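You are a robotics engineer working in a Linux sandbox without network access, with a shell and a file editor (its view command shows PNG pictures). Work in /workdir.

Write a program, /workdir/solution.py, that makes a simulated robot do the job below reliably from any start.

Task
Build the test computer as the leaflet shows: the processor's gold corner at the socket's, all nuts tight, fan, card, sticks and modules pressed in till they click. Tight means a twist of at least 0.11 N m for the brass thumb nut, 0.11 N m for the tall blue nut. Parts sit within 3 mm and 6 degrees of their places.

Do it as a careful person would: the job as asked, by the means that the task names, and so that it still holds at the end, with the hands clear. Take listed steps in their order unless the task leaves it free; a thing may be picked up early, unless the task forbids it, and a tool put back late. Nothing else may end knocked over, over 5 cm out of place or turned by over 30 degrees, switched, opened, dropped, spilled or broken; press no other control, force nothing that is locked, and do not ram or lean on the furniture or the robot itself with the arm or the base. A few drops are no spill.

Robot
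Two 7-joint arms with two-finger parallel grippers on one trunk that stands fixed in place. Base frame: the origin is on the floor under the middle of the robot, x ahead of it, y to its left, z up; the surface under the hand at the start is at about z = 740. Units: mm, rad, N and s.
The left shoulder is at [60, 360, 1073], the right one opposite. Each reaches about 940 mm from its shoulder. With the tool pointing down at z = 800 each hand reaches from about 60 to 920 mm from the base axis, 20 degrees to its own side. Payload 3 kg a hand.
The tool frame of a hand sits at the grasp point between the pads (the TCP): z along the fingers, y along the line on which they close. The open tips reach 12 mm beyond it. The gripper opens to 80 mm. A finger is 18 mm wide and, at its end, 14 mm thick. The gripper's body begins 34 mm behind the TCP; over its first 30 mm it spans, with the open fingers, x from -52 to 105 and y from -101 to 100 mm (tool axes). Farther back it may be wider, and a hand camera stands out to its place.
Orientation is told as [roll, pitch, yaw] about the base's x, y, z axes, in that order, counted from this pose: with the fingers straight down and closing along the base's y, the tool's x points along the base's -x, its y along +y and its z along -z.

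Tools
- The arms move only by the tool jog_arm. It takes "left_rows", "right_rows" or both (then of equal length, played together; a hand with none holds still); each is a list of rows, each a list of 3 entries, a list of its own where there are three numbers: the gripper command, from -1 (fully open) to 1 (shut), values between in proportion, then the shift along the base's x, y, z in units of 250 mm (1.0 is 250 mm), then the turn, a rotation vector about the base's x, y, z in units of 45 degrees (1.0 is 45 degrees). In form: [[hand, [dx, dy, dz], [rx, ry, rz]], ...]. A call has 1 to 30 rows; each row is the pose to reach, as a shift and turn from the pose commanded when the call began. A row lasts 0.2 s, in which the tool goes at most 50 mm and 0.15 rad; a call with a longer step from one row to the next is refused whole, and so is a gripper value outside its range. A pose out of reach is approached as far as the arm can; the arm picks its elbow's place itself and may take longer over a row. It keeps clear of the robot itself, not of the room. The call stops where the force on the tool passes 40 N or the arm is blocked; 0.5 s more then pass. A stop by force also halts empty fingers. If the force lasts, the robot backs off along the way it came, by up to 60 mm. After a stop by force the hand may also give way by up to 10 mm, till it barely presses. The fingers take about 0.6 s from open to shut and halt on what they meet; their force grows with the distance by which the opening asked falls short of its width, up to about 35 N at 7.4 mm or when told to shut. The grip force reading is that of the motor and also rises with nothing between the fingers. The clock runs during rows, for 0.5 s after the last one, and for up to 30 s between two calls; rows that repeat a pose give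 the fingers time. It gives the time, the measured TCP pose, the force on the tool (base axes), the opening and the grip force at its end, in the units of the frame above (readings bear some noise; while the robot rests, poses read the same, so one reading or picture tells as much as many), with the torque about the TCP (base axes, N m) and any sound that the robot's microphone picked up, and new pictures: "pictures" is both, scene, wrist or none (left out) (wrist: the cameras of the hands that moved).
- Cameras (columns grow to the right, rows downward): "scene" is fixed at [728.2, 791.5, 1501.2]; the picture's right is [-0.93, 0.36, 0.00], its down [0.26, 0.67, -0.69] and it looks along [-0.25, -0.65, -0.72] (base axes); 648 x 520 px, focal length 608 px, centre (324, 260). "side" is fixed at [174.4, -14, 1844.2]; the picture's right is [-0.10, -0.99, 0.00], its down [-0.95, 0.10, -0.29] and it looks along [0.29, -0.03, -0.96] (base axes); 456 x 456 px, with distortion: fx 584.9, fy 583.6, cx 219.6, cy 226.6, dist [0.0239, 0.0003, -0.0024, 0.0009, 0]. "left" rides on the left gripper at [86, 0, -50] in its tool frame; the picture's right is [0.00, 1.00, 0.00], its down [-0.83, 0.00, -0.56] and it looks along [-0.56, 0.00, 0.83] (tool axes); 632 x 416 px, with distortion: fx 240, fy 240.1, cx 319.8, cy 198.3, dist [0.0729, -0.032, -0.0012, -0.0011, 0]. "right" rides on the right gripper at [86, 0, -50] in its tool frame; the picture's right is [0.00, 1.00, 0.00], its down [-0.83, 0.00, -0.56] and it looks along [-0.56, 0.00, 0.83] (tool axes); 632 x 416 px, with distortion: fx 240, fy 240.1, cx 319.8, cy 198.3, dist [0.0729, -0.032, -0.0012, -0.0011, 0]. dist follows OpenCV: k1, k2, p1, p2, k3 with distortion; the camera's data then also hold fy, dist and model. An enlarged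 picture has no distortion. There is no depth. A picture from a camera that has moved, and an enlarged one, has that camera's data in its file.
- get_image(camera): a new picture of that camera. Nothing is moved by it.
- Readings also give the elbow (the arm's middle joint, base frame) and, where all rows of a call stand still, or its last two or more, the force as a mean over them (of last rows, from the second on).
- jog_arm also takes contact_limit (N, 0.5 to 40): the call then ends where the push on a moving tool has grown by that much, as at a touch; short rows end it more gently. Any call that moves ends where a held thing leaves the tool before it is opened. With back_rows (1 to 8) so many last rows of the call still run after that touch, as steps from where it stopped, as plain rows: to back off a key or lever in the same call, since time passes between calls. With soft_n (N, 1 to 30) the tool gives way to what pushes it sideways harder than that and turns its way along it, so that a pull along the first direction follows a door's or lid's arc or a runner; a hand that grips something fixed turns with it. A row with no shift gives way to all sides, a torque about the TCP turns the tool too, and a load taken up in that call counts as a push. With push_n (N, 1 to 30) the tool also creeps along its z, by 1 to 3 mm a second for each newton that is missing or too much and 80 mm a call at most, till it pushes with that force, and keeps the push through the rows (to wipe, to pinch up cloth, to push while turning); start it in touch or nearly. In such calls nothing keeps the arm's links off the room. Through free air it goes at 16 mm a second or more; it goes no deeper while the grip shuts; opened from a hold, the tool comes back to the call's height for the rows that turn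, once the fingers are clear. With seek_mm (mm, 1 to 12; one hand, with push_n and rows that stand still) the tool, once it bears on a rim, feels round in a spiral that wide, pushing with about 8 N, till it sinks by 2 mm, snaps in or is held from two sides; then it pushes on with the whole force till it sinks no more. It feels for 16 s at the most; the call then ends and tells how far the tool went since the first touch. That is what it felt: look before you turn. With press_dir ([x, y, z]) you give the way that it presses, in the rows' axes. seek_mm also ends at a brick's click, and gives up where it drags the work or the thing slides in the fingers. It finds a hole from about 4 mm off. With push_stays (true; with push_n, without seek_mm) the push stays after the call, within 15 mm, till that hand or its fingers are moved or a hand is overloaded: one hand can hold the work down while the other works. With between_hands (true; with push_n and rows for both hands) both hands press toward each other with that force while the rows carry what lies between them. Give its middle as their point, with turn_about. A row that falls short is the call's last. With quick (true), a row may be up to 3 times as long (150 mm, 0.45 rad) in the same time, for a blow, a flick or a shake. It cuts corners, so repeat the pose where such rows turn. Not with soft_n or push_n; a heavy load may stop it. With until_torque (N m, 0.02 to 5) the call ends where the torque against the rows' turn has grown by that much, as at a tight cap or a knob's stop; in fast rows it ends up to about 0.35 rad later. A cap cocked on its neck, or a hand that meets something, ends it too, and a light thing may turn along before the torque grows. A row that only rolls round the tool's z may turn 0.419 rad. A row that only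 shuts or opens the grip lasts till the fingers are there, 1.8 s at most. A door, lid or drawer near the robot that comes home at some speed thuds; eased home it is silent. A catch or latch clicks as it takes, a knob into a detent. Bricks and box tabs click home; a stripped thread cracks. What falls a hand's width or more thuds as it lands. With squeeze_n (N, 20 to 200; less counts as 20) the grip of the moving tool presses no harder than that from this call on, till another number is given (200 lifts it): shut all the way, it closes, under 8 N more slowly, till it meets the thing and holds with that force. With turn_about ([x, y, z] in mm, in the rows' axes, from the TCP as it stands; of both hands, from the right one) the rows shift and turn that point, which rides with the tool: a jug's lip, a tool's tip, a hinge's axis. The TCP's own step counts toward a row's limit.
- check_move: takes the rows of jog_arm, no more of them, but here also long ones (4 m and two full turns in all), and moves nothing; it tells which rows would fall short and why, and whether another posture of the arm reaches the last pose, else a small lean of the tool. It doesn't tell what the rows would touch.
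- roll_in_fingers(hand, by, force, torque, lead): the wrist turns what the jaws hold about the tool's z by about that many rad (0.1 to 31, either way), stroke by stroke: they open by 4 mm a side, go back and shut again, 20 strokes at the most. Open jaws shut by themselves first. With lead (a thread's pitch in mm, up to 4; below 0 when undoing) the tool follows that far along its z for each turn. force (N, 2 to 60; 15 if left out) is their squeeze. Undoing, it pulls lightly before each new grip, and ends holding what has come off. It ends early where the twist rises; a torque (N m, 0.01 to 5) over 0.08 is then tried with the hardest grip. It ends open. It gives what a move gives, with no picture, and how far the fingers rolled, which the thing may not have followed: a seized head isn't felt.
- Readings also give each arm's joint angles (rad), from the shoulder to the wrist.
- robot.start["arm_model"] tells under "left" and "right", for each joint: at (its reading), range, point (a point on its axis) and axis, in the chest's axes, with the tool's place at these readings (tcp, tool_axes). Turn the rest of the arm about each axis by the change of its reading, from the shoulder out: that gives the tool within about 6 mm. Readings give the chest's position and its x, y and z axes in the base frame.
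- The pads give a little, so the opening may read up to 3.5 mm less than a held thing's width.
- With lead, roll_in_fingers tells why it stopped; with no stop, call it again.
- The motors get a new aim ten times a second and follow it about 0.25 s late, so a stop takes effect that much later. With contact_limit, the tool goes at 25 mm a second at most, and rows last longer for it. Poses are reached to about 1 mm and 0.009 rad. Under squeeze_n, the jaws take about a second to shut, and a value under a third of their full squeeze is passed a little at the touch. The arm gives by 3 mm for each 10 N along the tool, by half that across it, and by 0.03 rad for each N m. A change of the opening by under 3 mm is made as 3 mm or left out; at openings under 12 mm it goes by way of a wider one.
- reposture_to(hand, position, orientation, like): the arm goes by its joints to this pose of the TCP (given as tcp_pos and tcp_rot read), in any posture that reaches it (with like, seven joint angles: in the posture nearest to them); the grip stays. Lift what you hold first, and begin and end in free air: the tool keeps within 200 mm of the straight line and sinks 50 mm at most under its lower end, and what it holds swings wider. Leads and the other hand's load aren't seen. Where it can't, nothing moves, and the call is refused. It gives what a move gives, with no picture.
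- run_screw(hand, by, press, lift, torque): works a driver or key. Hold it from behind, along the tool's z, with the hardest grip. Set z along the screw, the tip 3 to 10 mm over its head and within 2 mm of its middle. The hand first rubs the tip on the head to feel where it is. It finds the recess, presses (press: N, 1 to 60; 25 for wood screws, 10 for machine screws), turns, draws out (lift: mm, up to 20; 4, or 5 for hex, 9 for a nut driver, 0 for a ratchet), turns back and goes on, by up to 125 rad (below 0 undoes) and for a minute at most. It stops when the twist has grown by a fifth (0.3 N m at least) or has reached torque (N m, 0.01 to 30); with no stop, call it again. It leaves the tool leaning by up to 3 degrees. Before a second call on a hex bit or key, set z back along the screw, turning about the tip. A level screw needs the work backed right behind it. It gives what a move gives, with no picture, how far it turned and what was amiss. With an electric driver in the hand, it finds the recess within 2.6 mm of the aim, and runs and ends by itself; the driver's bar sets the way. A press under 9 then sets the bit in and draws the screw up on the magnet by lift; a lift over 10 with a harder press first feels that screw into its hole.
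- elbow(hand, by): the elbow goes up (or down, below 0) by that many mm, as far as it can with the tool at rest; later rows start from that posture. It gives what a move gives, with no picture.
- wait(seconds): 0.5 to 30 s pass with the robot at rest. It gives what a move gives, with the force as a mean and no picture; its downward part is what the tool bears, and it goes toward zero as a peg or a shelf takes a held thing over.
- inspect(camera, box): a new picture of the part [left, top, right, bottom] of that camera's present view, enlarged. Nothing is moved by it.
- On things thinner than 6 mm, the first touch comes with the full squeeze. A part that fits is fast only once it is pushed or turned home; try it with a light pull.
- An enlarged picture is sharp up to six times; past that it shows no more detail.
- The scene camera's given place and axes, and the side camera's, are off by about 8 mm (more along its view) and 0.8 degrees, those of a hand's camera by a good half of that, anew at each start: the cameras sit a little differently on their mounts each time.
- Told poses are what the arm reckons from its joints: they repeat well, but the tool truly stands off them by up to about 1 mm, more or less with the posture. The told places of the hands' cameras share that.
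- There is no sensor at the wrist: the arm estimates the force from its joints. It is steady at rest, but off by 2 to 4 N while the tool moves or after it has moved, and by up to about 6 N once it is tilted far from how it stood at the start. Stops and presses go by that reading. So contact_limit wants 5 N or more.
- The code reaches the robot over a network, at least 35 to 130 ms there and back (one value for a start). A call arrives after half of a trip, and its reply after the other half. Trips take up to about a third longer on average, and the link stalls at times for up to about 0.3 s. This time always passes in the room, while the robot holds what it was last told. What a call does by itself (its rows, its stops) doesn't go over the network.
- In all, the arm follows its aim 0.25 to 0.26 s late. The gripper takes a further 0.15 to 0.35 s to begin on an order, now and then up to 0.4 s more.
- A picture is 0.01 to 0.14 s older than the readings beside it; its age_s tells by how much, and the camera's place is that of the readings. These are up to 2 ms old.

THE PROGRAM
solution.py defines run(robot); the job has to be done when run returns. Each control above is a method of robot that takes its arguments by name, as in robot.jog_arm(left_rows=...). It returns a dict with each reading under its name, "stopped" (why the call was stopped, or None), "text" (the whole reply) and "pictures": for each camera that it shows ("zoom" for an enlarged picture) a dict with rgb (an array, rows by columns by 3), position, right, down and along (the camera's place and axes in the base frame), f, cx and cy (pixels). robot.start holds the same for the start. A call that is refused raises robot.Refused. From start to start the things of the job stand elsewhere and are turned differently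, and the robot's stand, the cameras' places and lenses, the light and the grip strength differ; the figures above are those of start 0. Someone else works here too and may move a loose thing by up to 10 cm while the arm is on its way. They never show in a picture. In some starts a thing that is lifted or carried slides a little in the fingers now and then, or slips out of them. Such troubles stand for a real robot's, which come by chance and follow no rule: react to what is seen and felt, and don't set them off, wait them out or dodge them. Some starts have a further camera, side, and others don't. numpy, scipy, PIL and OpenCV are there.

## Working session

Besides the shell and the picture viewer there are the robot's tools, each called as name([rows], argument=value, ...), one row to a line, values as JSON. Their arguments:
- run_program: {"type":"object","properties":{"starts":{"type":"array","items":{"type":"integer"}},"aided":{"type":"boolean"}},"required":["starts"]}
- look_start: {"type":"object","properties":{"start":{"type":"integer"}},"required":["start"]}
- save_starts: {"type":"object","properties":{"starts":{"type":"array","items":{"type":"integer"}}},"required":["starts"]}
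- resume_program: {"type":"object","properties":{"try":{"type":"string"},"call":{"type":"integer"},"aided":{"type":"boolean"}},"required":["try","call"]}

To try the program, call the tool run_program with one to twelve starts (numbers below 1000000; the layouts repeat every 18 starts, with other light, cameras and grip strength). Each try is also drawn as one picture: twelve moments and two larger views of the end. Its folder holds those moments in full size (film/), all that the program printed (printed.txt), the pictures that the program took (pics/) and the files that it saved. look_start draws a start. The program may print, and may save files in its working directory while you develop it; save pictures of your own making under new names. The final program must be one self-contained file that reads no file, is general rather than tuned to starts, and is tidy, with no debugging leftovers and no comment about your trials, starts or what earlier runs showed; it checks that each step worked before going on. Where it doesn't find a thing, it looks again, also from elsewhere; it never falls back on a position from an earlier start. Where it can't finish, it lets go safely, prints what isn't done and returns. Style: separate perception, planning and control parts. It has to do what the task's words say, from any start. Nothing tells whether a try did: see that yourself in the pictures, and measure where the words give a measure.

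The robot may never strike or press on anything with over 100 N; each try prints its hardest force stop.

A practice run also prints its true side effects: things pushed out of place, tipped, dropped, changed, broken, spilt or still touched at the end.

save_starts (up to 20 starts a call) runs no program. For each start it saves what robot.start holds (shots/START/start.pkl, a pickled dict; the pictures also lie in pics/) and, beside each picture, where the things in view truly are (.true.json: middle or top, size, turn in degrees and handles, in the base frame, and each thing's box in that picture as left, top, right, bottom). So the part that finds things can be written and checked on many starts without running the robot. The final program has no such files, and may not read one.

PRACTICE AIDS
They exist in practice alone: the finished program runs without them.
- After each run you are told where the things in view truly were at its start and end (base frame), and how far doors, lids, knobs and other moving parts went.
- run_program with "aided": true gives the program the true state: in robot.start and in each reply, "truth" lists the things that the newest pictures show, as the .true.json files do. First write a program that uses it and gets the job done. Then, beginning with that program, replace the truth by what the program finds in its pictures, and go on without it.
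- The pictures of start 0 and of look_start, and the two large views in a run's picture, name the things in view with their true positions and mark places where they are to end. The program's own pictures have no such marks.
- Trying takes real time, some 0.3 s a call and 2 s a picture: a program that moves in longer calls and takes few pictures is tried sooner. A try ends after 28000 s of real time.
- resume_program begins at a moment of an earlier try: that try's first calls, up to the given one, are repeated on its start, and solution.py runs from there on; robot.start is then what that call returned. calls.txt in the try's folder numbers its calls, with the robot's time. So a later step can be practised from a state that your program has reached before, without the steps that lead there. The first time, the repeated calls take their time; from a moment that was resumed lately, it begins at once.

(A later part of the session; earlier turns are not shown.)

```bash
cd /workdir && cat src/54_*
```

```text
# ---------------------------------------------------------------------------
# Control: moving, taking and fitting parts
# ---------------------------------------------------------------------------

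REST_POSES = {'left': tool_pose((620, 480, 1040)), 'right': tool_pose((620, -360, 1040))}
TOUCH_N, FEEL_N, PRESS_N = 6, 8, 30
THREAD_PITCH = 0.8
# What shows that a nut is tight: the mm by which it pries the pads apart, and the N m with which it resists.
PRYING, FIRM_TWIST = 0.45, 0.25


class Handling:
    """What the hands can do with the parts."""

    def __init__(self, link, hands, scene):
        self.link, self.hands, self.scene = link, hands, scene
        self.planner = Planner(scene, {side: hand.arm for side, hand in hands.items()})

    # Moving and looking

    def travel(self, hand, target, load=None, opening=None):
        """Go to a pose over all that stands in the way; the other hand makes room first."""
        for other in self.hands.values():
            if other is not hand and length(other.position - REST_POSES[other.side][:3, 3]) > 20:
                self.follow_route(other, REST_POSES[other.side])
        self.planner.busy_side = hand.side
        self.follow_route(hand, target, load, opening)

    def follow_route(self, hand, target, load=None, opening=None):
        points = [body_skin()[::3], finger_skin(OPEN, 40.0, 0.0)[::3]]
        if load:
            points.append(carry(load.pose, load.thing.kind.skin))
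        passage = self.planner.setting(load and load.thing).passage(
            hand.side, hand.joints, hand.aim, target, np.vstack(points), bool(load))
        rise, *stops = passage.stops[1:]
        if opening is not None:
            if length((rise - hand.aim)[:2, 3]) < 1 and length(turn_between(rise, hand.aim)) < 1:
                self.move(hand, rise)
            hand.opening = opening
        self.move(hand, rise, *stops, load=load)
        if passage.onward:
            hand.take_posture(passage.onward[0], passage.posture)
            self.move(hand, *passage.onward, load=load)

    def move(self, hand, *targets, load=None, **options):
        """A move through free air, which has to arrive."""
        stopped = hand.go(*targets, **options)['stopped']
        if not stopped and 3 < length(hand.position - targets[-1][:3, 3]) < 20 and length(hand.reading('ft_force')) < 8:
            stopped = hand.go(targets[-1], **options)['stopped']
        if load:
            load.check()
        if length(hand.position - targets[-1][:3, 3]) > 4 or length(turn_between(hand.pose, targets[-1])) > 3:
            raise Trouble(f'the {hand.side} hand did not arrive: {stopped or "out of reach"}')

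    def look_at(self, target, distance, **wishes):
        """Bring a camera to bear on a point; gives its hand."""
        stance = self.planner.setting().vantage(np.asarray(target, float), distance, **wishes)
        if stance.side is None:
            raise Trouble('no camera gets to see that place')
        self.travel(self.hands[stance.side], stance.tool, opening=OPEN)
        return self.hands[stance.side]

    def look_around(self, hand):
        view = hand.view()
        self.scene.take_in(view, hand.view)
        return view

    def examine(self, thing):
        """Look at a doubtful part from three sides; False if it is not there."""
        kind, spot, views = thing.kind, thing.middle, []
        for yaw in (-75, 0, 75):
            hand = self.look_at(spot, 170 + kind.radius, yaw=yaw, pitch=6)
            view = hand.view(spot + (kind.radius + 25) * np.vstack([np.eye(3), -np.eye(3)]))
            views.append(view.behind(self.scene.blockers([thing])))
        return resolve(views, self.scene, thing)

    def check_build(self, hand, place=None, load=None):
        if not measure_build(hand, self.scene, place, load):
            raise BuildMoved('the build is not where it was')

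    # Taking and putting

    def carry_out(self, transfer):
        hand = self.hands[transfer.pick.side]
        if transfer.hold is None:
            return self.drag(hand, transfer)
        if transfer.place is BOARD_PLACE:
            self.travel(hand, shift(-60, 0, 120) @ transfer.put.tool, opening=OPEN)
            self.check_build(hand)
        load = self.pick(hand, transfer)
        try:
            self.move(hand, shift(z=16) @ hand.aim, load=load, step=5)
            if transfer.handover:
                load = self.hand_over(load, self.hands[transfer.put.side], transfer.handover)
            if transfer.place:
                self.seat(load, transfer.place, transfer.put.part)
            else:
                self.set_down(load, transfer.put.part)
        except Trouble:
            self.planner.shunned += [transfer.pick, transfer.put]
            self.put_back(load)
            raise

    def drag(self, hand, transfer):
        """Draw a part along under the tips of the shut fingers."""
        start, end = transfer.pick.tool, transfer.put.tool
        self.planner.shunned.append(transfer.pick)
        self.travel(hand, shift(z=20) @ start, opening=0.0)
        self.scene.lose(transfer.thing)
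        hand.go(shift(z=-3) @ start, step=3, contact_limit=TOUCH_N)
        hand.go(at_height(end, hand.aim[2, 3]), step=3, push_n=TOUCH_N)
        self.withdraw(hand)

    def pick(self, hand, transfer):
        """Measure a part from close by and shut the fingers on it."""
        thing, hold, stance = transfer.thing, transfer.hold, transfer.pick
        relief = self.planner.setting().relief
        outlook = lookout(stance.tool)
        self.planner.shunned.append(stance)
        self.travel(hand, shift(z=np.clip(8 - relief.sinking(outlook, hold.fingers, 4), 0, 40)) @ outlook,
                    opening=min(OPEN, hold.opening + 16))
        before, thing.doubtful = thing.pose, True
        if not thing.askew and not find_again(hand, self.scene, thing):
            self.scene.lose(thing)
            self.look_around(hand)
            raise Trouble(f'the {thing.kind.name} is not where it was')
        pose = thing.pose @ inverse(before) @ stance.part
        tool = pose @ hold.tool
        blocked = -self.planner.setting(thing).relief.sinking(tool, hold.fingers, 0)
        if blocked > 1.5:
            raise Trouble(f'there is no room for the hand at the {thing.kind.name}')
        tool = shift(z=max(0.0, blocked)) @ tool
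        hand.opening = hold.opening
        self.move(hand, shift(z=45) @ tool, *[shift(z=26) @ tool] * 2)
        hand.go(*[shift(z=height) @ tool for height in (4, 2.5, 1.2, 0)], step=5, contact_limit=10)
        if hand.position[2] - tool[2, 3] > 2.5:
            raise Trouble(f'the fingers met something at the {thing.kind.name}')
        hand.set_fingers(0)
        if not (hand.width > 3 if hold.pinch.rough else -3.5 < hand.width - hold.pinch.width < 1.5):
            hand.set_fingers(hold.opening)
            raise Trouble(f'the fingers did not get the {thing.kind.name}')
        self.planner.shunned.pop()
        thing.doubtful = False
        return Load(hand, thing, hold, pose, self.scene.screens)

    def hand_over(self, load, taker, handover):
        """Pass a part to the other hand; gives that hand's load."""
        giver, hold = load.hand, handover.hold

        def aside(hand, tool):
            return shift(y=210 * hand.arm.sign) @ tool @ shift(z=-70)

        self.travel(giver, aside(giver, handover.part @ load.hold.tool), load)
        self.follow_route(taker, aside(taker, handover.part @ hold.tool), opening=hold.opening + 10)
        if load.update() > 8:
            raise Trouble(f'the {load.thing.kind.name} has slid too far to be handed over')
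        giving, taking = handover.part @ inverse(load.pose), handover.part @ hold.tool
        try:
            self.move(giver, giving, giving, load=load)
            self.move(taker, *[taking @ shift(z=-45)] * 2)
            self.move(taker, taking, step=5, contact_limit=10, load=load)
            taker.set_fingers(0)
            if not -3.5 < taker.width - hold.pinch.width < 2.5:
                raise Trouble(f'the other hand did not get the {load.thing.kind.name}')
            grasp = inverse(taker.pose) @ giver.pose @ load.pose
            giver.set_fingers(load.hold.release)
        except Trouble:
            taker.set_fingers(hold.opening + 10)
            taker.go(taker.aim @ shift(z=-50), aside(taker, taking))
            giver.go(aside(giver, giving))
            raise
        giver.go(giving @ shift(z=-70), aside(giver, giving), step=25)
        taker.go(aside(taker, taking))
        return Load(taker, load.thing, hold, taker.pose @ grasp)

    def lower(self, load, goal, entry, enough=0.0):
        """Bring a part down toward its goal till it touches; gives how far above that it is.

        The fingers keep off the work, if the part gets low enough without that.
        """
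        hand, tool = load.hand, goal @ inverse(load.pose)
        start = shift(z=entry + 6) @ tool
        sinking = self.planner.setting(load.thing).relief.sinking(start, load.hold.fingers)
        if sinking < -1:
            raise Trouble(f'there is no room to put the {load.thing.kind.name}')
        self.move(hand, start, start, load=load, step=20)
        sinking += -1.0 if entry + 7 - sinking < enough else 1.5
        hand.go(shift(z=-np.clip(sinking, 0, entry + 8.5)) @ start, step=3, contact_limit=TOUCH_N)
        return self.height(load, goal)

    def height(self, load, goal):
        load.check()
        return (load.hand.pose @ load.pose)[2, 3] - goal[2, 3]

    def let_go(self, load):
        hand = load.hand
        hand.set_fingers(load.hold.release)
        if hand.width > load.hold.release + 1:
            hand.set_fingers(hand.width + 8)
        self.withdraw(hand)

    def withdraw(self, hand):
        """Up from the work, to where the camera sees it well."""
        work = hand.aim
        self.move(hand, *[shift(z=28) @ work] * 2, lookout(work), step=14)

    def set_down(self, load, goal):
        """Put a part on the bench, or back into its holder."""
        hand, thing, rough = load.hand, load.thing, load.hold.pinch.rough
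        slotted = thing.kind in KEYED and goal[2, 2] > 0.9
        entry = 16 if rough or slotted else 4
        self.travel(hand, shift(z=entry + 25) @ goal @ inverse(load.pose), load)
        if not rough:
            load.update()
        if self.lower(load, goal, entry) > 5 and slotted:
            hand.seek(FEEL_N)
        if self.height(load, goal) > 6 and not rough:
            raise Trouble(f'the {thing.kind.name} met something on its way down')
        thing.pose = at_height(hand.pose @ load.pose, goal[2, 3])
        self.let_go(load)
        if rough or not find_again(hand, self.scene, thing):
            self.scene.lose(thing)

    def put_back(self, load):
        """After a trouble: return the part to where it came from or to a free spot, or else forget where it is."""
        hand, thing = load.hand, load.thing
        if load.held and load.origin[2, 3] < TABLE + 100:
            with contextlib.suppress(Trouble):
                self.set_down(load, load.origin)
        if load.held:
            spare = self.planner.setting(thing).laying(thing, hand.side, load.hold)
            with contextlib.suppress(Trouble):
                if spare.side:
                    self.set_down(load, spare.part)
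        if load.held:
            hand.go(at_height(hand.aim, TABLE), step=4, contact_limit=TOUCH_N)
        if hand.opening == 0:
            thing.pose = hand.pose @ load.pose
            hand.set_fingers(load.hold.release)
            self.scene.lose(thing)

    def seat(self, load, place, planned):
        """Bring a part onto its stud or into its slot and let go; it may also have clicked or slipped into it."""
        hand, thing, clicks = load.hand, load.thing, self.link.clicks
        spin = inverse(self.planner.goal(place)) @ planned
        spin = turn(z=min(thing.kind.turns, key=lambda yaw: abs(wrap(yaw - heading(spin[:, 0])))))
        try:
            self.insert(load, place, spin)
        except Trouble:
            off = (hand.pose @ load.pose - self.scene.pose_of(place))[:3, 3]
            if length(off[:2]) > 15 or (load.held and self.link.clicks == clicks):
                raise
        thing.pose = self.scene.pose_of(place) @ spin
        thing.place, thing.done = place, place.fixing == 'press' and self.link.clicks > clicks
        self.let_go(load)
        self.check_seated(hand, thing)

    def insert(self, load, place, spin):
        """Lower a part till it is on its stud or in its slot, and press it if it is held over its middle."""
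        hand, clicks = load.hand, self.link.clicks
        presses = place.fixing == 'press' and length(load.hold.pinch.spot[:2]) < 5

        def hover():
            return shift(z=place.entry + 32) @ self.scene.pose_of(place) @ spin @ inverse(load.pose)

        self.travel(hand, hover(), load)
        for attempt in range(3):
            for _ in range(3):
                if load.update() < 3:
                    break
                self.move(hand, hover(), load=load)
            if place is not BOARD_PLACE:
                self.check_build(hand, place, load)
            goal = self.scene.pose_of(place) @ spin
            height = self.lower(load, goal, place.entry, place.inside - 7)
            if self.link.clicks == clicks and (presses or height > place.inside):
                hand.seek(PRESS_N if presses else FEEL_N)
                height = self.height(load, goal)
            if -2.5 < height <= place.inside or self.link.clicks > clicks:
                return
            self.move(hand, shift(z=12) @ hand.aim, hover(), load=load, step=10)
        raise Misfit(load.thing, 'does not go in')

    def check_seated(self, hand, thing):
        """Look whether a part that was just let go is in its place; if not, it counts as lost."""
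        place = thing.place
        for second_look in (False, True):
            if second_look:
                self.check_build(hand, place)
            merit, pose = measure_seated(hand, self.scene, thing, place.entry + 4)
            if thing.done or (merit > STILL_THERE and self.scene.sits(place, pose)):
                thing.done = thing.done or not place.fixing
                level = self.scene.pose_of(place)[2, 3]
                thing.pose = at_height(pose, level) if thing.done and place is not BOARD_PLACE else pose
                return
        self.scene.lose(thing)
        raise Trouble(f'the {thing.kind.name} is not in its place')

    # Making fast

    def make_fast(self, thing):
        if thing.place.fixing == 'screw':
            self.screw_home(thing)
        elif thing.place.fixing == 'press':
            self.press_home(thing)
        else:
            self.check_seated(self.look_at(thing.middle, 170 + thing.kind.radius), thing)

    def press_home(self, thing):
        """Press a part that stands in its slot with shut fingers, till it clicks."""
        stance, clicks = self.planner.setting(thing).crowning(thing), self.link.clicks
        if stance.side is None:
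            raise Trouble(f'no hand gets to press the {thing.kind.name}')
        hand, before = self.hands[stance.side], self.scene.base.pose
        self.planner.shunned.append(stance)
        self.travel(hand, shift(z=45) @ stance.tool, opening=0.0)
        self.check_build(hand, thing.place)
        tool = self.scene.base.pose @ inverse(before) @ stance.tool
        self.move(hand, *[shift(z=thing.place.entry + 6) @ tool] * 2, step=20)
        for _ in range(2):
            if self.link.clicks == clicks:
                hand.go(shift(z=-2) @ tool, step=3, contact_limit=TOUCH_N)
                hand.press(PRESS_N)
        thing.done = self.link.clicks > clicks
        hand.opening = 40.0
        self.withdraw(hand)
        self.check_seated(hand, thing)
        if not thing.done:
            raise Misfit(thing, 'did not click')

    def screw_home(self, nut):
        """Turn a nut that sits on its stud, stroke by stroke, till it is tight."""
        sweep = self.planner.setting(nut).sweep(nut)
        if sweep.cost == np.inf:
            raise Trouble(f'no hand gets to turn the {nut.kind.name}')
        hand = self.hands[sweep.side]
        outlook = shift(z=LOOK_BACK - 10) @ Turning(hand, sweep, self.scene.pose_of(nut.place), 0.0).tool(sweep.first)
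        self.travel(hand, outlook, opening=sweep.hold.opening)
        self.check_build(hand, nut.place)
        self.check_seated(hand, nut)
        turning = Turning(hand, sweep, self.scene.pose_of(nut.place), self.standing_out(nut))
        self.move(hand, *[shift(z=22) @ turning.tool(sweep.first)] * 2)
        hand.go(turning.tool(sweep.first), step=5, contact_limit=10)
        try:
            tight = turning.tighten()
        finally:
            hand.set_fingers(sweep.hold.opening)
        self.withdraw(hand)
        self.check_build(hand, nut.place)
        self.check_seated(hand, nut)
        if not tight or self.standing_out(nut) > 2.5:
            raise Trouble(f'the {nut.kind.name} is not tight')
        nut.pose, nut.done = self.scene.pose_of(nut.place), True

    def standing_out(self, thing):
        return max(0.0, (thing.pose - self.scene.pose_of(thing.place))[2, 3])


class Turning:
    """A hand at work on a nut, which is thought to stand so high above its seat."""

    def __init__(self, hand, sweep, seat, height):
        self.hand, self.sweep, self.seat, self.height = hand, sweep, seat[:3, 3], height
        self.span = sweep.first - sweep.last

    def tool(self, yaw):
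        return shift(*self.seat + self.height * UP) @ turn(z=yaw) @ self.sweep.hold.tool

    def arc(self, start, end):
        step = 22.5 if lean_of(self.sweep.hold.tool) < 0.5 else 8.0
        return np.linspace(start, end, int(np.ceil(abs(end - start) / step)) + 1)

    def regrip(self, yaw):
        """The rows that let go at this yaw, turn back and take the nut anew."""
        back = [(self.tool(yaw), self.sweep.hold.opening) for yaw in self.arc(yaw, self.sweep.first)]
        return back + [(back[-1][0], 0.0)]

    def play(self, rows):
        """Play rows that end with the fingers shut on the nut."""
        for start in range(0, len(rows), 30):
            stopped = self.hand.jog(*zip(*rows[start:start + 30]))['stopped']
            if stopped:
                raise Trouble(f'the turning was stopped: {stopped}')
        if abs(self.hand.width - self.sweep.hold.pinch.width + 1) > 2.5:
            raise Trouble('the fingers lost the nut')

    def screw(self, turns):
        rows, yaws = [], self.arc(self.sweep.first, self.sweep.last)
        for _ in range(int(round(turns * 360 / self.span))):
            for yaw in yaws[1:]:
                self.height = max(0.0, self.height - THREAD_PITCH * (yaws[0] - yaws[1]) / 360)
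                rows.append((self.tool(yaw), 0.0))
            rows += self.regrip(yaws[-1])
        self.play(rows)

    def slips(self):
        """Whether the nut stands against the full grip, so that its corners pry the pads apart."""
        widths = [self.hand.width]
        for yaw in self.sweep.first - np.arange(8, min(self.span, 64) + 1, 8):
            self.play([(self.tool(yaw), 0.0)])
            widths.append(self.hand.width)
            if np.ptp(widths) > PRYING and self.hand.reading('wrist_torque')[2] > FIRM_TWIST:
                return True
        self.play(self.regrip(yaw))
        return (widths - np.minimum.accumulate(widths)).max() > PRYING

    def tighten(self):
        self.play([(self.hand.aim, 0.0)] * 2)
        self.screw(self.height / THREAD_PITCH)
        for _ in range(8):
            if self.slips():
                return True
            self.screw(0.75)
        return False
```

```bash
cd /workdir && cat src/44_*
```

```text
# ---------------------------------------------------------------------------
# Planning: holds, transfers, routes and viewpoints
# ---------------------------------------------------------------------------

MOST_LEAN = 52.0
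LOOK_BACK = 65.0
EASY = 24.0
DRAG = 45.0
ELBOW_ROOM = 115.0
HANDS_APART, FINGERS_APART = 14.0, 6.0
LAYING_TOOLS = np.array([turn(x=roll) @ tool_pose((0, 0, 0), 0, pitch) for roll in (0, -9, 9, -18, 18)
                         for pitch in range(-24, 49 - abs(roll), 4)])

Stance = namedtuple('Stance', 'cost side tool part', defaults=(None, None, None))
Transfer = namedtuple('Transfer', 'cost thing hold pick put place handover', defaults=(None,) * 6)
Handover = namedtuple('Handover', 'cost hold part', defaults=(None, None))
Sweep = namedtuple('Sweep', 'cost side hold first last', defaults=(None,) * 4)
Passage = namedtuple('Passage', 'stops posture onward', defaults=(None, ()))
NO_STANCE, NO_TRANSFER = Stance(np.inf), Transfer(np.inf)


def cheapest(options, default):
    return min(options, key=lambda option: option.cost, default=default)


def lean_of(tools):
    return np.degrees(np.arccos(np.clip(-tools[..., 2, 2], -1, 1)))


def lean_cost(tools, most=MOST_LEAN):
    return np.where(lean_of(tools) <= most, (lean_of(tools) / 15) ** 2, np.inf)[()]


class Hold:
    """A way to hold a part: tool is the tool's pose in the part's axes."""

    def __init__(self, kind, pinch, tool, cost):
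        self.kind, self.pinch, self.tool, self.cost = kind, pinch, tool, cost
        self.opening, self.release = (min(OPEN, pinch.width + play) for play in pinch.plays)

    @property
    def fingers(self):
        return finger_skin(self.pinch.width, max(self.opening, self.release))

    @functools.cache
    def clears(self, other):
        """Whether two hands can have this hold and another on one part."""
        return all(solid.distance(carry(inverse(other.tool) @ self.tool, points[::3])).min() > room
                   for points, solids, room in ((self.fingers, finger_solids(other.opening), FINGERS_APART),
                                                (body_skin(), HAND_BODY + finger_solids(other.opening), HANDS_APART))
                   for solid in solids)

    def fits(self):
        """Whether the hand keeps off the rest of the part."""
        skin = carry(inverse(self.tool), self.kind.skin)
        return (all(solid.distance(skin).min() > 4 for solid in HAND_BODY)
                and all(solid.distance(skin).min() > 0 for solid in finger_solids(self.opening)))


@functools.cache
def holds_of(kind):
    holds = []
    for rank, pinch in enumerate(kind.pinches):
        offsets = [(0.0, short) for short in np.linspace(0, pinch.slack, 1 + int(np.ceil(pinch.slack / 1.5)))]
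        offsets += [(aside, pinch.slack) for aside in (-5.5, -3, 3, 5.5) if pinch.slack > 7]
        for sign, pitch in itertools.product((1, -1), range(-180, 180, 4)):
            across = turn(x=90 * sign) if pinch.axis[2] else turn(z=heading(sign * pinch.axis) - 90)
            tool = shift(*pinch.spot) @ across @ tool_pose((0, 0, 0), 0, pitch)
            holds += [Hold(kind, pinch, tool @ shift(aside, 0, -short),
                           min(rank, 1) + pinch.risk + 0.2 * short + 0.7 * abs(aside)) for aside, short in offsets]
    return holds, np.array([hold.tool for hold in holds]), np.array([hold.cost for hold in holds])


def holds_for(kind, *poses, most_lean=MOST_LEAN):
    """The holds that serve a part in all of these poses, with their costs, the best first."""
    holds, tools, costs = holds_of(kind)
    costs = costs + sum(lean_cost(pose @ tools, most_lean) for pose in poses)
    return [(costs[index], holds[index]) for index in np.argsort(costs, kind='stable') if costs[index] < np.inf]


def alike(kind, pose):
    """The poses that a part could just as well be said to have."""
    if abs(pose[2, 2]) > 0.9:
        return [pose @ turn(z=yaw) for yaw in kind.turns]
    return [pose, pose @ shift(z=SPACER_HEIGHT) @ turn(x=180)] if kind is SPACER else [pose]


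def rough_holds(thing):
    """Yields holds from above on a part as it lies, whichever way that is."""
    kind, to_part = thing.kind, inverse(thing.pose)
    for yaw, along in itertools.product(range(0, 180, 10), (0, -1, 1) + (-1.9, 1.9) * int(kind.radius > 50)):
        frame = shift(*thing.middle) @ turn(z=yaw)
        skin = carry(inverse(frame) @ thing.pose, kind.skin)
        x = along * max(5.0, 0.45 * skin[:, 0].max())
        between = skin[np.abs(skin[:, 0] - x) < 10]
        low, high = between.min(0), between.max(0)
        flanks = [between[np.abs(between[:, 1] - y) < 1.5] for y in (low[1], high[1])]
        skew = max(0.0, max(flank[:, 0].min() for flank in flanks) - min(flank[:, 0].max() for flank in flanks))
        shallowest = max(low[2] + 1, min(flank[:, 2].max() for flank in flanks) - 2.5)
        spot = frame @ shift(x, (low[1] + high[1]) / 2, shallowest + FINGER_TIP)
        pinch = Pinch((to_part @ spot)[:3, 3], round(high[1] - low[1]), (to_part @ frame)[:3, 1], 0, (8, 14))
        for deeper, half, pitch in itertools.product((6, 3, 0) * (pinch.width < OPEN - 8), (0, 180), range(-45, 46, 15)):
            tool = tool_pose((0, 0, 0), half, pitch)
            corner = min(carry(tool, [(-9, 0, FINGER_TIP), (9, 0, FINGER_TIP)]), key=lambda point: point[2])
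            tool = shift(-corner[0] * min(1, abs(pitch) / 45), 0, -FINGER_TIP - deeper - corner[2]) @ tool
            cost = pinch.width / 10 + 2 * abs(along) + skew + (6 - deeper) * (0.4 + abs(pitch) / 15)
            yield Hold(kind, pinch, to_part @ spot @ tool, cost)


def righting(hold):
    """The cost and the pose in which to lay down a held part: as nearly upright as may be, a keyed one flat."""
    kind, poses = hold.kind, LAYING_TOOLS @ inverse(hold.tool)
    ups = np.array([rest[2, :3] for rest in (kind.rests[1:] if kind in KEYED else kind.rests[:1])])
    agreement = poses[:, 2, :3] @ ups.T
    agreement = np.abs(agreement) if kind in KEYED else agreement
    costs = lean_cost(LAYING_TOOLS) + np.degrees(np.arccos(np.clip(agreement.max(1), -1, 1))) / 2.5
    return costs.min(), placed(poses[costs.argmin()], (0, 0, 0)) @ shift(*-kind.middle)


def lookout(tool):
    """From where the hand's camera has a good view of what the tool is to reach."""
    return shift(z=LOOK_BACK) @ tool


class Setting:
    """The bench without the parts to be moved, and with any places filled: where could a hand stand?"""

    def __init__(self, planner, without, filled):
        self.planner, self.scene, self.arms = planner, planner.scene, planner.arms
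        parts = [(thing.kind, thing.pose) for thing in self.scene.things if thing not in without]
        parts += [(place.kind, self.scene.pose_of(place)) for place in filled]
        solids = [solid.moved(pose) for kind, pose in parts for solid in kind.bodies]
        self.relief = Relief(self.scene.corner, solids, planner.fixed.heights)
        self.stances = {}

    def tool_cost(self, side, tool, fingers, limit=np.inf):
        """What speaks against a pose, its lean apart; not worked out beyond the limit."""
        arm = self.arms[side]
        if not arm.may_reach(tool):
            return np.inf
        cost = (arm.twist(tool) / 110) ** 2 + (max(0.0, -arm.sign * tool[1, 3] - 60) / 70) ** 2
        cost += self.planner.shunning(side, tool)
        for term in (lambda: self.relief.crowding(tool, fingers), lambda: self.planner.strain(side, tool)):
            cost = cost + term() if cost < limit else np.inf
        return cost

    def stance(self, side, hold, poses):
        """The best way for a hand to have this hold on a part in one of these poses."""
        key = side, hold, poses[0].tobytes()
        if key not in self.stances:
            arm, best = self.arms[side], NO_STANCE
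            for pose in sorted(poses, key=lambda pose: abs(arm.twist(pose @ hold.tool))):
                tool = pose @ hold.tool
                cost = self.tool_cost(side, tool, hold.fingers, best.cost)
                if cost < best.cost and self.planner.strain(side, lookout(tool)) < np.inf:
                    best = Stance(cost, side, tool, pose)
            self.stances[key] = best
        return self.stances[key]

    def transfer(self, thing, start, goal, place=None, limit=np.inf):
        """The best way to take a part at one pose and to let it go at another."""
        starts, goals = alike(thing.kind, start), alike(thing.kind, goal)
        best = Transfer(limit)
        for (cost, hold), side in itertools.product(holds_for(thing.kind, start, goal), self.arms):
            cost += 0.5 * (side != self.planner.busy_side)
            if cost < best.cost and hold.fits:
                put = self.stance(side, hold, goals)
                pick = self.stance(side, hold, starts) if cost + put.cost < best.cost else NO_STANCE
                if cost + pick.cost + put.cost < best.cost:
                    best = Transfer(cost + pick.cost + put.cost, thing, hold, pick, put, place)
        return best if best.thing else NO_TRANSFER

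    def sides_for(self, kind, pose, *others, limit=np.inf):
        """The hands that could have a part in this pose, with a hold that would serve other poses too."""
        poses, holds = alike(kind, pose), holds_for(kind, pose, *others)
        return [side for side in self.arms if any(
            hold.fits and cost + self.stance(side, hold, poses).cost < limit for cost, hold in holds if cost < limit)]

    def gaps(self):
        """For each cell, the distance to the nearest that is not known to be bare bench."""
        bare = np.zeros(self.relief.heights.shape, np.uint8)
        bare[self.relief.cells(self.scene.spots[self.scene.seen])] = 1
        bare = cv2.dilate(bare, np.ones((17, 17), np.uint8)) & (self.relief.heights < TABLE + 0.5)
        return cv2.distanceTransform(bare, cv2.DIST_L2, 5)

    def board_rest_poses(self, board):
        """Yields the other poses that the mainboard could take on its rest, without covering a known part."""
        others = np.array([thing.middle for thing in self.scene.things if thing is not board])
        for x, y, yaw in itertools.product((-36, -18, 0, 18, 36), (-40, 0, 40), range(0, 360, 90)):
            pose = self.scene.tray @ ON_BOARD_REST @ shift(x, y) @ turn(z=yaw)
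            differs = length((pose - board.pose)[:2, 3]) > 20 or abs(pose[:3, 0] @ board.pose[:3, 0]) < 0.8
            if (differs and self.relief.headroom(carry(pose, BOARD.skin), 4) > -0.5
                    and BOARD.bodies[0].distance(carry(inverse(pose), others) * (1, 1, 0)).min() > 14):
                yield pose

    def free_poses(self, thing, wish, rests):
        """Yields poses on the bare bench that a part could take, the best first.

        wish gives a spot's cost; rests are the ways to lie there, each with a cost.
        """
        kind, spots = thing.kind, self.scene.spots[self.scene.seen]
        wishes = [wish(spot) for spot in spots]
        options = [(4 + wish(pose[:3, 3]), pose) for pose in self.board_rest_poses(thing)] if kind is BOARD else []
        for change, rest in rests:
            for yaw in range(0, 360 // len(kind.turns) if abs(rest[2, 2]) > 0.999 else 360, 30):
                pose = turn(z=yaw) @ rest
                outline = carry(pose, kind.skin[::len(kind.skin) // 500 + 1])
                gaps = self.gaps[self.relief.cells(spots[:, None] + outline)].min(1)
                options += [(change + max(0.0, 60 - gap) / 8 + cost, shift(*spot[:2], TABLE) @ pose)
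                            for spot, gap, cost in zip(spots, gaps, wishes) if gap > 6]
        chosen = {}
        for _, pose in sorted(options, key=leading):
            near = chosen.setdefault(pose[:3, :3].tobytes(), [])
            if all(length(other - pose[:2, 3]) > 50 for other in near):
                near.append(pose[:2, 3])
                yield pose

    def laying(self, thing, side, hold):
        """Where a hand can lay down what it holds, if may be so that either hand can take it again."""
        def wish(spot):
            return length(spot - thing.middle) / 200 + sum(
                max(0.0, length(spot[:2] - arm.points[0, :2]) - 660) / 20 for arm in self.arms.values())

        kind, best = thing.kind, NO_STANCE
        rest = kind.resting(righting(hold)[1])
        rest = shift(z=max(0.0, 1 - carry(rest @ hold.tool, hold.fingers)[:, 2].min())) @ rest
        for rank, pose in enumerate(itertools.islice(self.free_poses(thing, wish, [(0, rest)]), 120)):
            stance = self.stance(side, hold, alike(kind, pose) if pose[2, 2] > 0.999 else [pose])
            cost = stance.cost + 0.05 * rank
            if cost < best.cost:
                cost += (20, 4, 0)[len(self.sides_for(kind, self.scene.settled(kind, pose), limit=EASY / 2))]
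            best = cheapest([best, stance._replace(cost=cost)], best)
        return best

    def salvage(self, thing):
        """A transfer that takes a part out of a cramped or askew pose by any hold, to a free spot."""
        options = [(hold.cost + lean_cost(thing.pose @ hold.tool), hold) for hold in rough_holds(thing)]
        options = [(cost + righting(hold)[0], hold) for cost, hold in options
                   if self.relief.headroom(carry(thing.pose @ hold.tool, hold.fingers), 1) > 0.5]
        best, layings = NO_TRANSFER, 0
        for (cost, hold), side in itertools.product(sorted(options, key=leading), self.arms):
            pick = self.stance(side, hold, [thing.pose]) if cost + 3 < best.cost and layings < 6 else NO_STANCE
            if cost + pick.cost + 3 < best.cost and hold.fits:
                put, layings = self.laying(thing, side, hold), layings + 1
                best = cheapest([best, Transfer(cost + pick.cost + put.cost, thing, hold, pick, put)], best)
        return best

    def takings(self, kind, pose):
        """The costs, holds and stances with which either hand could have a part, leaning but little."""
        found = {}
        for (cost, hold), side in itertools.product(holds_for(kind, pose, most_lean=33), self.arms):
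            shallow = length(hold.tool[:3, 3] - hold.pinch.spot) > 0.7 * hold.pinch.slack
            key = side, hold.pinch, hold.tool[:3, :3].tobytes(), shallow
            if key not in found and hold.fits:
                stance = self.stance(side, hold, [pose])
                if stance.side:
                    found[key] = cost + stance.cost, hold, stance
        return list(found.values())

    def meeting(self, side, giving, taking):
        """The best pose in the air for a part that passes from the hand on this side to the other."""
        ways = np.array([giving.tool[:3, 2], taking.tool[:3, 2]])
        left, up = self.arms[side].sign * unit(ways[1] - ways[0]), -unit(ways.sum(0))
        level = np.eye(4)
        level[:3, :3] = np.cross(left, up), left, up
        options = []
        for x, yaw, roll in itertools.product((460, 560), (0, -25, 25), (0, -12, 12)):
< truncated lines 270-278 >
...airs = itertools.product(self.takings(thing.kind, start), self.takings(thing.kind, goal))
        best = NO_TRANSFER
        for (cost, giving, pick), (more, taking, put) in sorted(pairs, key=lambda pair: pair[0][0] + pair[1][0]):
            across = -0.85 < giving.tool[:3, 2] @ taking.tool[:3, 2] < 0.5
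            if cost + more + 6 < best.cost and pick.side != put.side and across and giving.clears(taking):
                handover = self.meeting(pick.side, giving, taking)
                best = cheapest([best, Transfer(cost + more + handover.cost, thing, giving, pick, put, place, handover)], best)
        return best

    def conveyance(self, thing, start, goal, place=None, limit=np.inf):
        """The best transfer by one hand; a keyed part that has fallen over is rather stood up with both."""
        passing = self.passing(thing, start, goal, place) if thing.kind in KEYED and start[2, 2] < 0.9 else NO_TRANSFER
        return passing if passing.cost < limit else self.transfer(thing, start, goal, place, limit)

    def detour(self, thing, goal, wish, later=None):
        """A transfer to a free spot from which the part can go on to its goal, if it has one.

        later is the setting in which it will go on, where that is not this one.
        """
        kind, later = thing.kind, later or self
        takers = self.sides_for(kind, thing.pose)
        givers = takers if goal is None else later.sides_for(kind, goal, thing.pose) or later.sides_for(kind, goal)

        def cost_of(spot):
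            return wish(spot) + sum(min(max(0.0, length(spot[:2] - self.arms[side].points[0, :2]) - 620) / 15
                                        for side in sides) for sides in (takers, givers))

        rests = [(0 if rest[2, 2] > 0.9 else 1 + angle_between(rest[2, :3], thing.pose[2, :3]) / 10, rest)
                 for rest in kind.rests if abs(rest[2, 2]) < 0.9 or kind not in KEYED]
        found, tries = [], bool(takers and givers) * (60 if kind in KEYED else 600)
        for rank, pose in enumerate(itertools.islice(later.free_poses(thing, cost_of, rests), tries)):
            limit = cheapest(found, NO_TRANSFER).cost - 0.03 * rank
            second = Transfer(0.0) if goal is None else later.conveyance(thing, pose, goal, limit=limit)
            first = self.transfer(thing, thing.pose, pose, limit=limit - second.cost) if second.cost < limit else second
            if first.thing:
                found.append(first._replace(cost=first.cost + second.cost + 0.03 * rank))
            if found and 0.03 * rank > 0.1 * found[-1].cost:
                break
        return cheapest(found, NO_TRANSFER)

    def dragging(self, thing):
        """A transfer without a hold: shut fingers bear on a part and draw it to where there is more room."""
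        skin, fingers = carry(thing.pose, thing.kind.skin), finger_skin(0.0)
        tops = Relief(self.scene.corner, moved(thing.kind.bodies, thing.pose))
        ways = [turn(z=yaw)[:3, 0] * DRAG for yaw in range(0, 360, 10)]
        ways = [(self.relief.hemming(skin + way, 11) + 10 * sum(
            self.relief.hemming(skin + share * way, 0) for share in (0.3, 0.65, 1)), way) for way in ways]
        best = NO_TRANSFER
        for (cost, way), side, yaw, pitch in itertools.product(
                sorted(ways, key=leading), self.arms, range(0, 360, 30), (0, 20)):
            tool = tool_pose(thing.middle + 60 * UP, yaw, pitch) @ shift(z=-FINGER_TIP)
            tool = shift(z=-tops.headroom(carry(tool, fingers), 0)) @ tool
            cost += lean_cost(tool)
            pick, put = (Stance(self.tool_cost(side, shift(z=2) @ pose, fingers, best.cost - cost), side, pose)
                         for pose in (tool, shift(*way) @ tool))
            best = cheapest([best, Transfer(cost + pick.cost + put.cost, thing, None, pick, put)], best)
        return best

    def sweep(self, nut):
        """The widest turn that a hand can give a nut on its stud, in yaws of the tool."""
        seat, best = shift(*self.scene.pose_of(nut.place)[:3, 3] - UP), Sweep(np.inf)
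        for (base, hold), (side, arm) in itertools.product(holds_for(nut.kind, seat), self.arms.items()):
            base += lean_of(hold.tool) / 2 + (side != self.planner.busy_side)
            centred = abs(carry(inverse(hold.tool), hold.pinch.spot)[0]) < 1
            if base + 5 < best.cost and centred and hold.tool[1, 1] > 0.5 and lean_of(hold.tool) < 17:
                yaws = heading(arm.wrist(seat @ hold.tool)) - 45 * arm.sign + np.arange(150, -151, -10)
                costs = [self.tool_cost(side, seat @ turn(z=yaw) @ hold.tool, hold.fingers) for yaw in yaws]
                for first, last in itertools.combinations(range(len(yaws)), 2):
                    span = yaws[first] - yaws[last]
                    cost = base + max(costs[first:last + 1]) + 900 / span
                    if 35 < span < 185 and cost < best.cost:
                        best = Sweep(cost, side, hold, yaws[first], yaws[last])
        return best

    def best_tool(self, options, fingers):
        """The best of some poses, each with a cost of its own, for either hand."""
        best = NO_STANCE
        for (cost, tool), side in itertools.product(sorted(options, key=lambda option: option[0]), self.arms):
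            cost += 0.5 * (side != self.planner.busy_side)
            cost += self.tool_cost(side, tool, fingers, best.cost - cost)
            best = Stance(cost, side, tool) if cost < best.cost else best
        return best

    def crowning(self, thing):
        """How shut fingers can bear on a part in its place."""
        spot, yaw = thing.kind.crown
        seat = self.scene.pose_of(thing.place)
        tools = [seat @ tool_pose(spot, yaw + half, pitch) @ shift(z=-FINGER_TIP)
                 for half in (0, 180) for pitch in range(-20, 21, 5)]
        return self.best_tool([(lean_cost(tool), tool) for tool in tools], finger_skin(0.0))

    def vantage(self, target, distance, yaw=0.0, pitch=22.0):
        """From where a hand's camera looks at a point, as nearly as may be with this yaw and pitch."""
        options = []
        for swing, tip, farther in itertools.product(range(-180, 180, 30), (-30, -20, -10, 0, 10), (0, 60)):
            camera = tool_pose((0, 0, 0), yaw + swing, pitch + tip) @ CAMERA_MOUNT
            tool = tool_pose(target - (distance + farther) * camera[:3, 2] - camera[:3, 3], yaw + swing, pitch + tip)
            options.append((abs(swing) / 12 + abs(tip) / 4 + farther / 8, tool))
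        return self.best_tool(options, finger_skin(OPEN))

    def route(self, side, start, end, points):
        """The stops of a move: up as far as the points on the tool need it, across and down.

        It may bend away from the leaflet and the walls.
        """
        routes, (x, y) = [], self.scene.tray[:2, 3]
        for rear, right in itertools.product((np.inf, x - 30), (-np.inf, y - 60)):
            bends = [placed(pose, (min(pose[0, 3], rear), max(pose[1, 3], right), pose[2, 3]))
                     for pose in (start, end) if pose[0, 3] > rear or pose[1, 3] < right]
            if bends or not routes:
                routes.append(self.route_through(side, [start, *bends, end], points))
        return min(routes, key=lambda route: route[0])[1]

    def route_through(self, side, corners, points):
        """The cost and the stops of a route that passes over these poses."""
        start, end = corners[0], corners[-1]
        poses = [start] + [pose for leg in zip(corners, corners[1:]) for pose in self.arms[side].way(*leg, 15)]
        shapes = [carry(pose, points) for pose in poses]
        floor = TABLE + 70 * (length((end - start)[:2, 3]) > 120)
        level = max(pose[2, 3] + max(18 - self.relief.headroom(shape, 11), floor - shape[:, 2].min())
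                    for pose, shape in zip(poses, shapes))
        rooms = [self.relief.wall_room(shape) for shape in shapes]
        squeeze = max(0.0, min(25, rooms[0], rooms[-1]) - min(rooms))
        stops = [at_height(pose, max(level, pose[2, 3])) for pose in corners]
        stops = stops[:1] * 2 * int(level > start[2, 3]) + stops[1:] + [stops[-1], end] * int(level > end[2, 3])
        return level + 30 * len(corners) + 30 * squeeze, [start] + stops

    def passage(self, side, joints, start, end, points, loaded):
        """A route. Where the arm would fare badly on it, or its posture has drifted, it leads to a
        roomy spot first, where the arm takes a fresh posture, and onward from there."""
        arm, rate = self.arms[side], functools.partial(self.planner.roughness, side)
        stops, posture = self.route(side, start, end, points), arm.posture(end)
        roughness, ending = rate(joints, stops)
        drifted = abs(ending[2]) > abs(posture[2]) + (1.2 if loaded else 0.6)
        near = length((end - start)[:2, 3]) < 40 and length(turn_between(start, end)) < 15
        if near or (roughness < 1 and not drifted):
            return Passage(stops)
        hub = min(self.scene.tray[0, 3] - 30, 600), -30 + 130 * arm.sign, 1010
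        inward = [self.route(side, start, placed(pose, hub), points) for pose in (arm.levelled(start), start)]
        inward = min(inward, key=lambda stops: max(0.9, rate(joints, stops)[0]))
        onward = [self.route(side, placed(pose, hub), end, points) for pose in (arm.levelled(end), end)]
        postures = [arm.posture(onward[0][0]), rate(posture, onward[1][::-1])[1]]
        rates = [max(0.9, rate(*option)[0]) for option in zip(postures, onward)]
        if max(rate(joints, inward)[0], min(rates)) > max(1.0, roughness):
            return Passage(stops)
        return Passage(inward, postures[np.argmin(rates)], onward[np.argmin(rates)])


class Planner:
    """Chooses the next transfer, and remembers the poses that did not work out."""

    def __init__(self, scene, arms):
        self.scene, self.arms = scene, arms
        self.fixed = Relief(scene.corner, scene.fixtures)
        self.busy_side = 'right'
        self.shunned = []

    def setting(self, *without, filled=()):
        return Setting(self, without, filled)

    def elbow_cost(self, elbow_y):
        room = elbow_y - self.scene.tray[1, 3] - BENCH_Y[0]
        return max(0.0, 170 - room) / 10 if room > ELBOW_ROOM else np.inf

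    def strain(self, side, tool):
        cost, elbow_y = self.arms[side].strain(tool)
        return cost + self.elbow_cost(elbow_y)

    def roughness(self, side, joints, stops):
        """How badly the arm would fare on a move, where below 1 is well; and its joints at the end."""
        arm = self.arms[side]
        track = arm.follow(joints, stops)
        frames = [arm.forward(joints) for joints in track]
        spare = arm.spare(track).min(0)
        faults = [(0.45 - spare[[0, 1, 2, 4]].min()) / 0.1, (0.3 - spare.min()) / 0.12,
                  np.abs(np.diff(track, axis=0)).max() / 0.35, length((frames[-1][0] - stops[-1])[:3, 3]) / 3,
                  min(self.elbow_cost(min(frame[1][3, 1] for frame in frames)) / 4.5, 9.0)]
        return max(faults), track[-1]

    def shunning(self, side, tool):
        return 6.0 * sum(side == other.side and length((tool - other.tool)[:3, 3]) < 15
                         and np.abs(tool - other.tool)[:3, :3].max() < 0.3 for other in self.shunned)

    def goal(self, place):
        """The pose in which a part may be let go at the latest."""
        return shift(z=place.inside - 2) @ self.scene.pose_of(place)

    def transfers(self, places):
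        """Yields what could be done next for these places, the most direct first; not each is a transfer."""
        kind = places[0].kind
        if kind is BOARD:
            yield self.forestalling()
        yield self.delivery(max(places, key=self.remoteness))
        for thing in sorted(self.scene.loose(kind), key=lambda thing: not thing.fallen):
            setting = self.setting(thing)
            if thing.fallen:
                dragging = setting.dragging(thing)
                yield cheapest([setting.salvage(thing), dragging._replace(cost=dragging.cost + 40)], None)
            yield self.clearing(thing)
            if not thing.fallen and kind not in KEYED + [BOARD]:
                yield setting.salvage(thing)

    def remoteness(self, place):
        return min(length(self.goal(place)[:3, 3] - arm.points[0]) for arm in self.arms.values())

    def delivery(self, place):
        """The transfer of a loose part to a place, or else one that leads up to it."""
        goal, best = self.goal(place), NO_TRANSFER
        settings = {thing: self.setting(thing) for thing in self.scene.loose(place.kind)}
        for thing, setting in settings.items():
            best = cheapest([best, setting.conveyance(thing, thing.pose, goal, place, best.cost)], best)
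        for thing, setting in settings.items() if best.cost > 36 else ():
            relay = setting.detour(thing, goal, lambda spot: (length(spot - thing.middle) + length(spot - goal[:3, 3])) / 200)
            best = cheapest([best, relay._replace(cost=relay.cost + 14)], best)
        return best

    def forestalling(self):
        """A transfer that moves a part which the growing build would put out of reach."""
        for number, places in enumerate(STEPS):
            filled = [place for earlier in STEPS[:number] for place in earlier if not self.scene.at(place)]
            for thing in self.scene.loose(places[0].kind) if BOARD_PLACE in filled else ():
                later = self.setting(thing, *self.scene.of(BOARD), filled=filled)
                if not later.sides_for(thing.kind, thing.pose, limit=EASY):
                    now = self.setting(thing)
                    transfer = now.detour(thing, self.goal(places[0]), lambda spot: length(spot - thing.middle) / 200,
                                          self.setting(thing, filled=filled))
                    if transfer.thing and transfer.pick.cost < EASY / 2:
                        return transfer
        return NO_TRANSFER

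    def clearing(self, thing):
        """A transfer that takes a neighbour out of the way to a part."""
        others = [other for other in self.scene.loose() if other is not thing
                  and length(other.middle - thing.middle) < 125 + other.kind.radius]
        others.sort(key=lambda other: (not self.setting(thing, other).sides_for(thing.kind, thing.pose),
                                       length(other.middle - thing.middle) - other.kind.radius))
        transfers = (self.removal(other, thing.middle) for other in others
                     if other.kind not in KEYED or abs(other.pose[2, 2]) < 0.9)
        return next((transfer for transfer in transfers if transfer.thing), NO_TRANSFER)

    def removal(self, thing, avoided):
        """A transfer that takes a part well away from a point."""
        clear = 150 + thing.kind.radius
        return self.setting(thing).detour(
            thing, None, lambda spot: max(0.0, clear - length(spot - avoided)) / 12 + length(spot - thing.middle) / 200)
```

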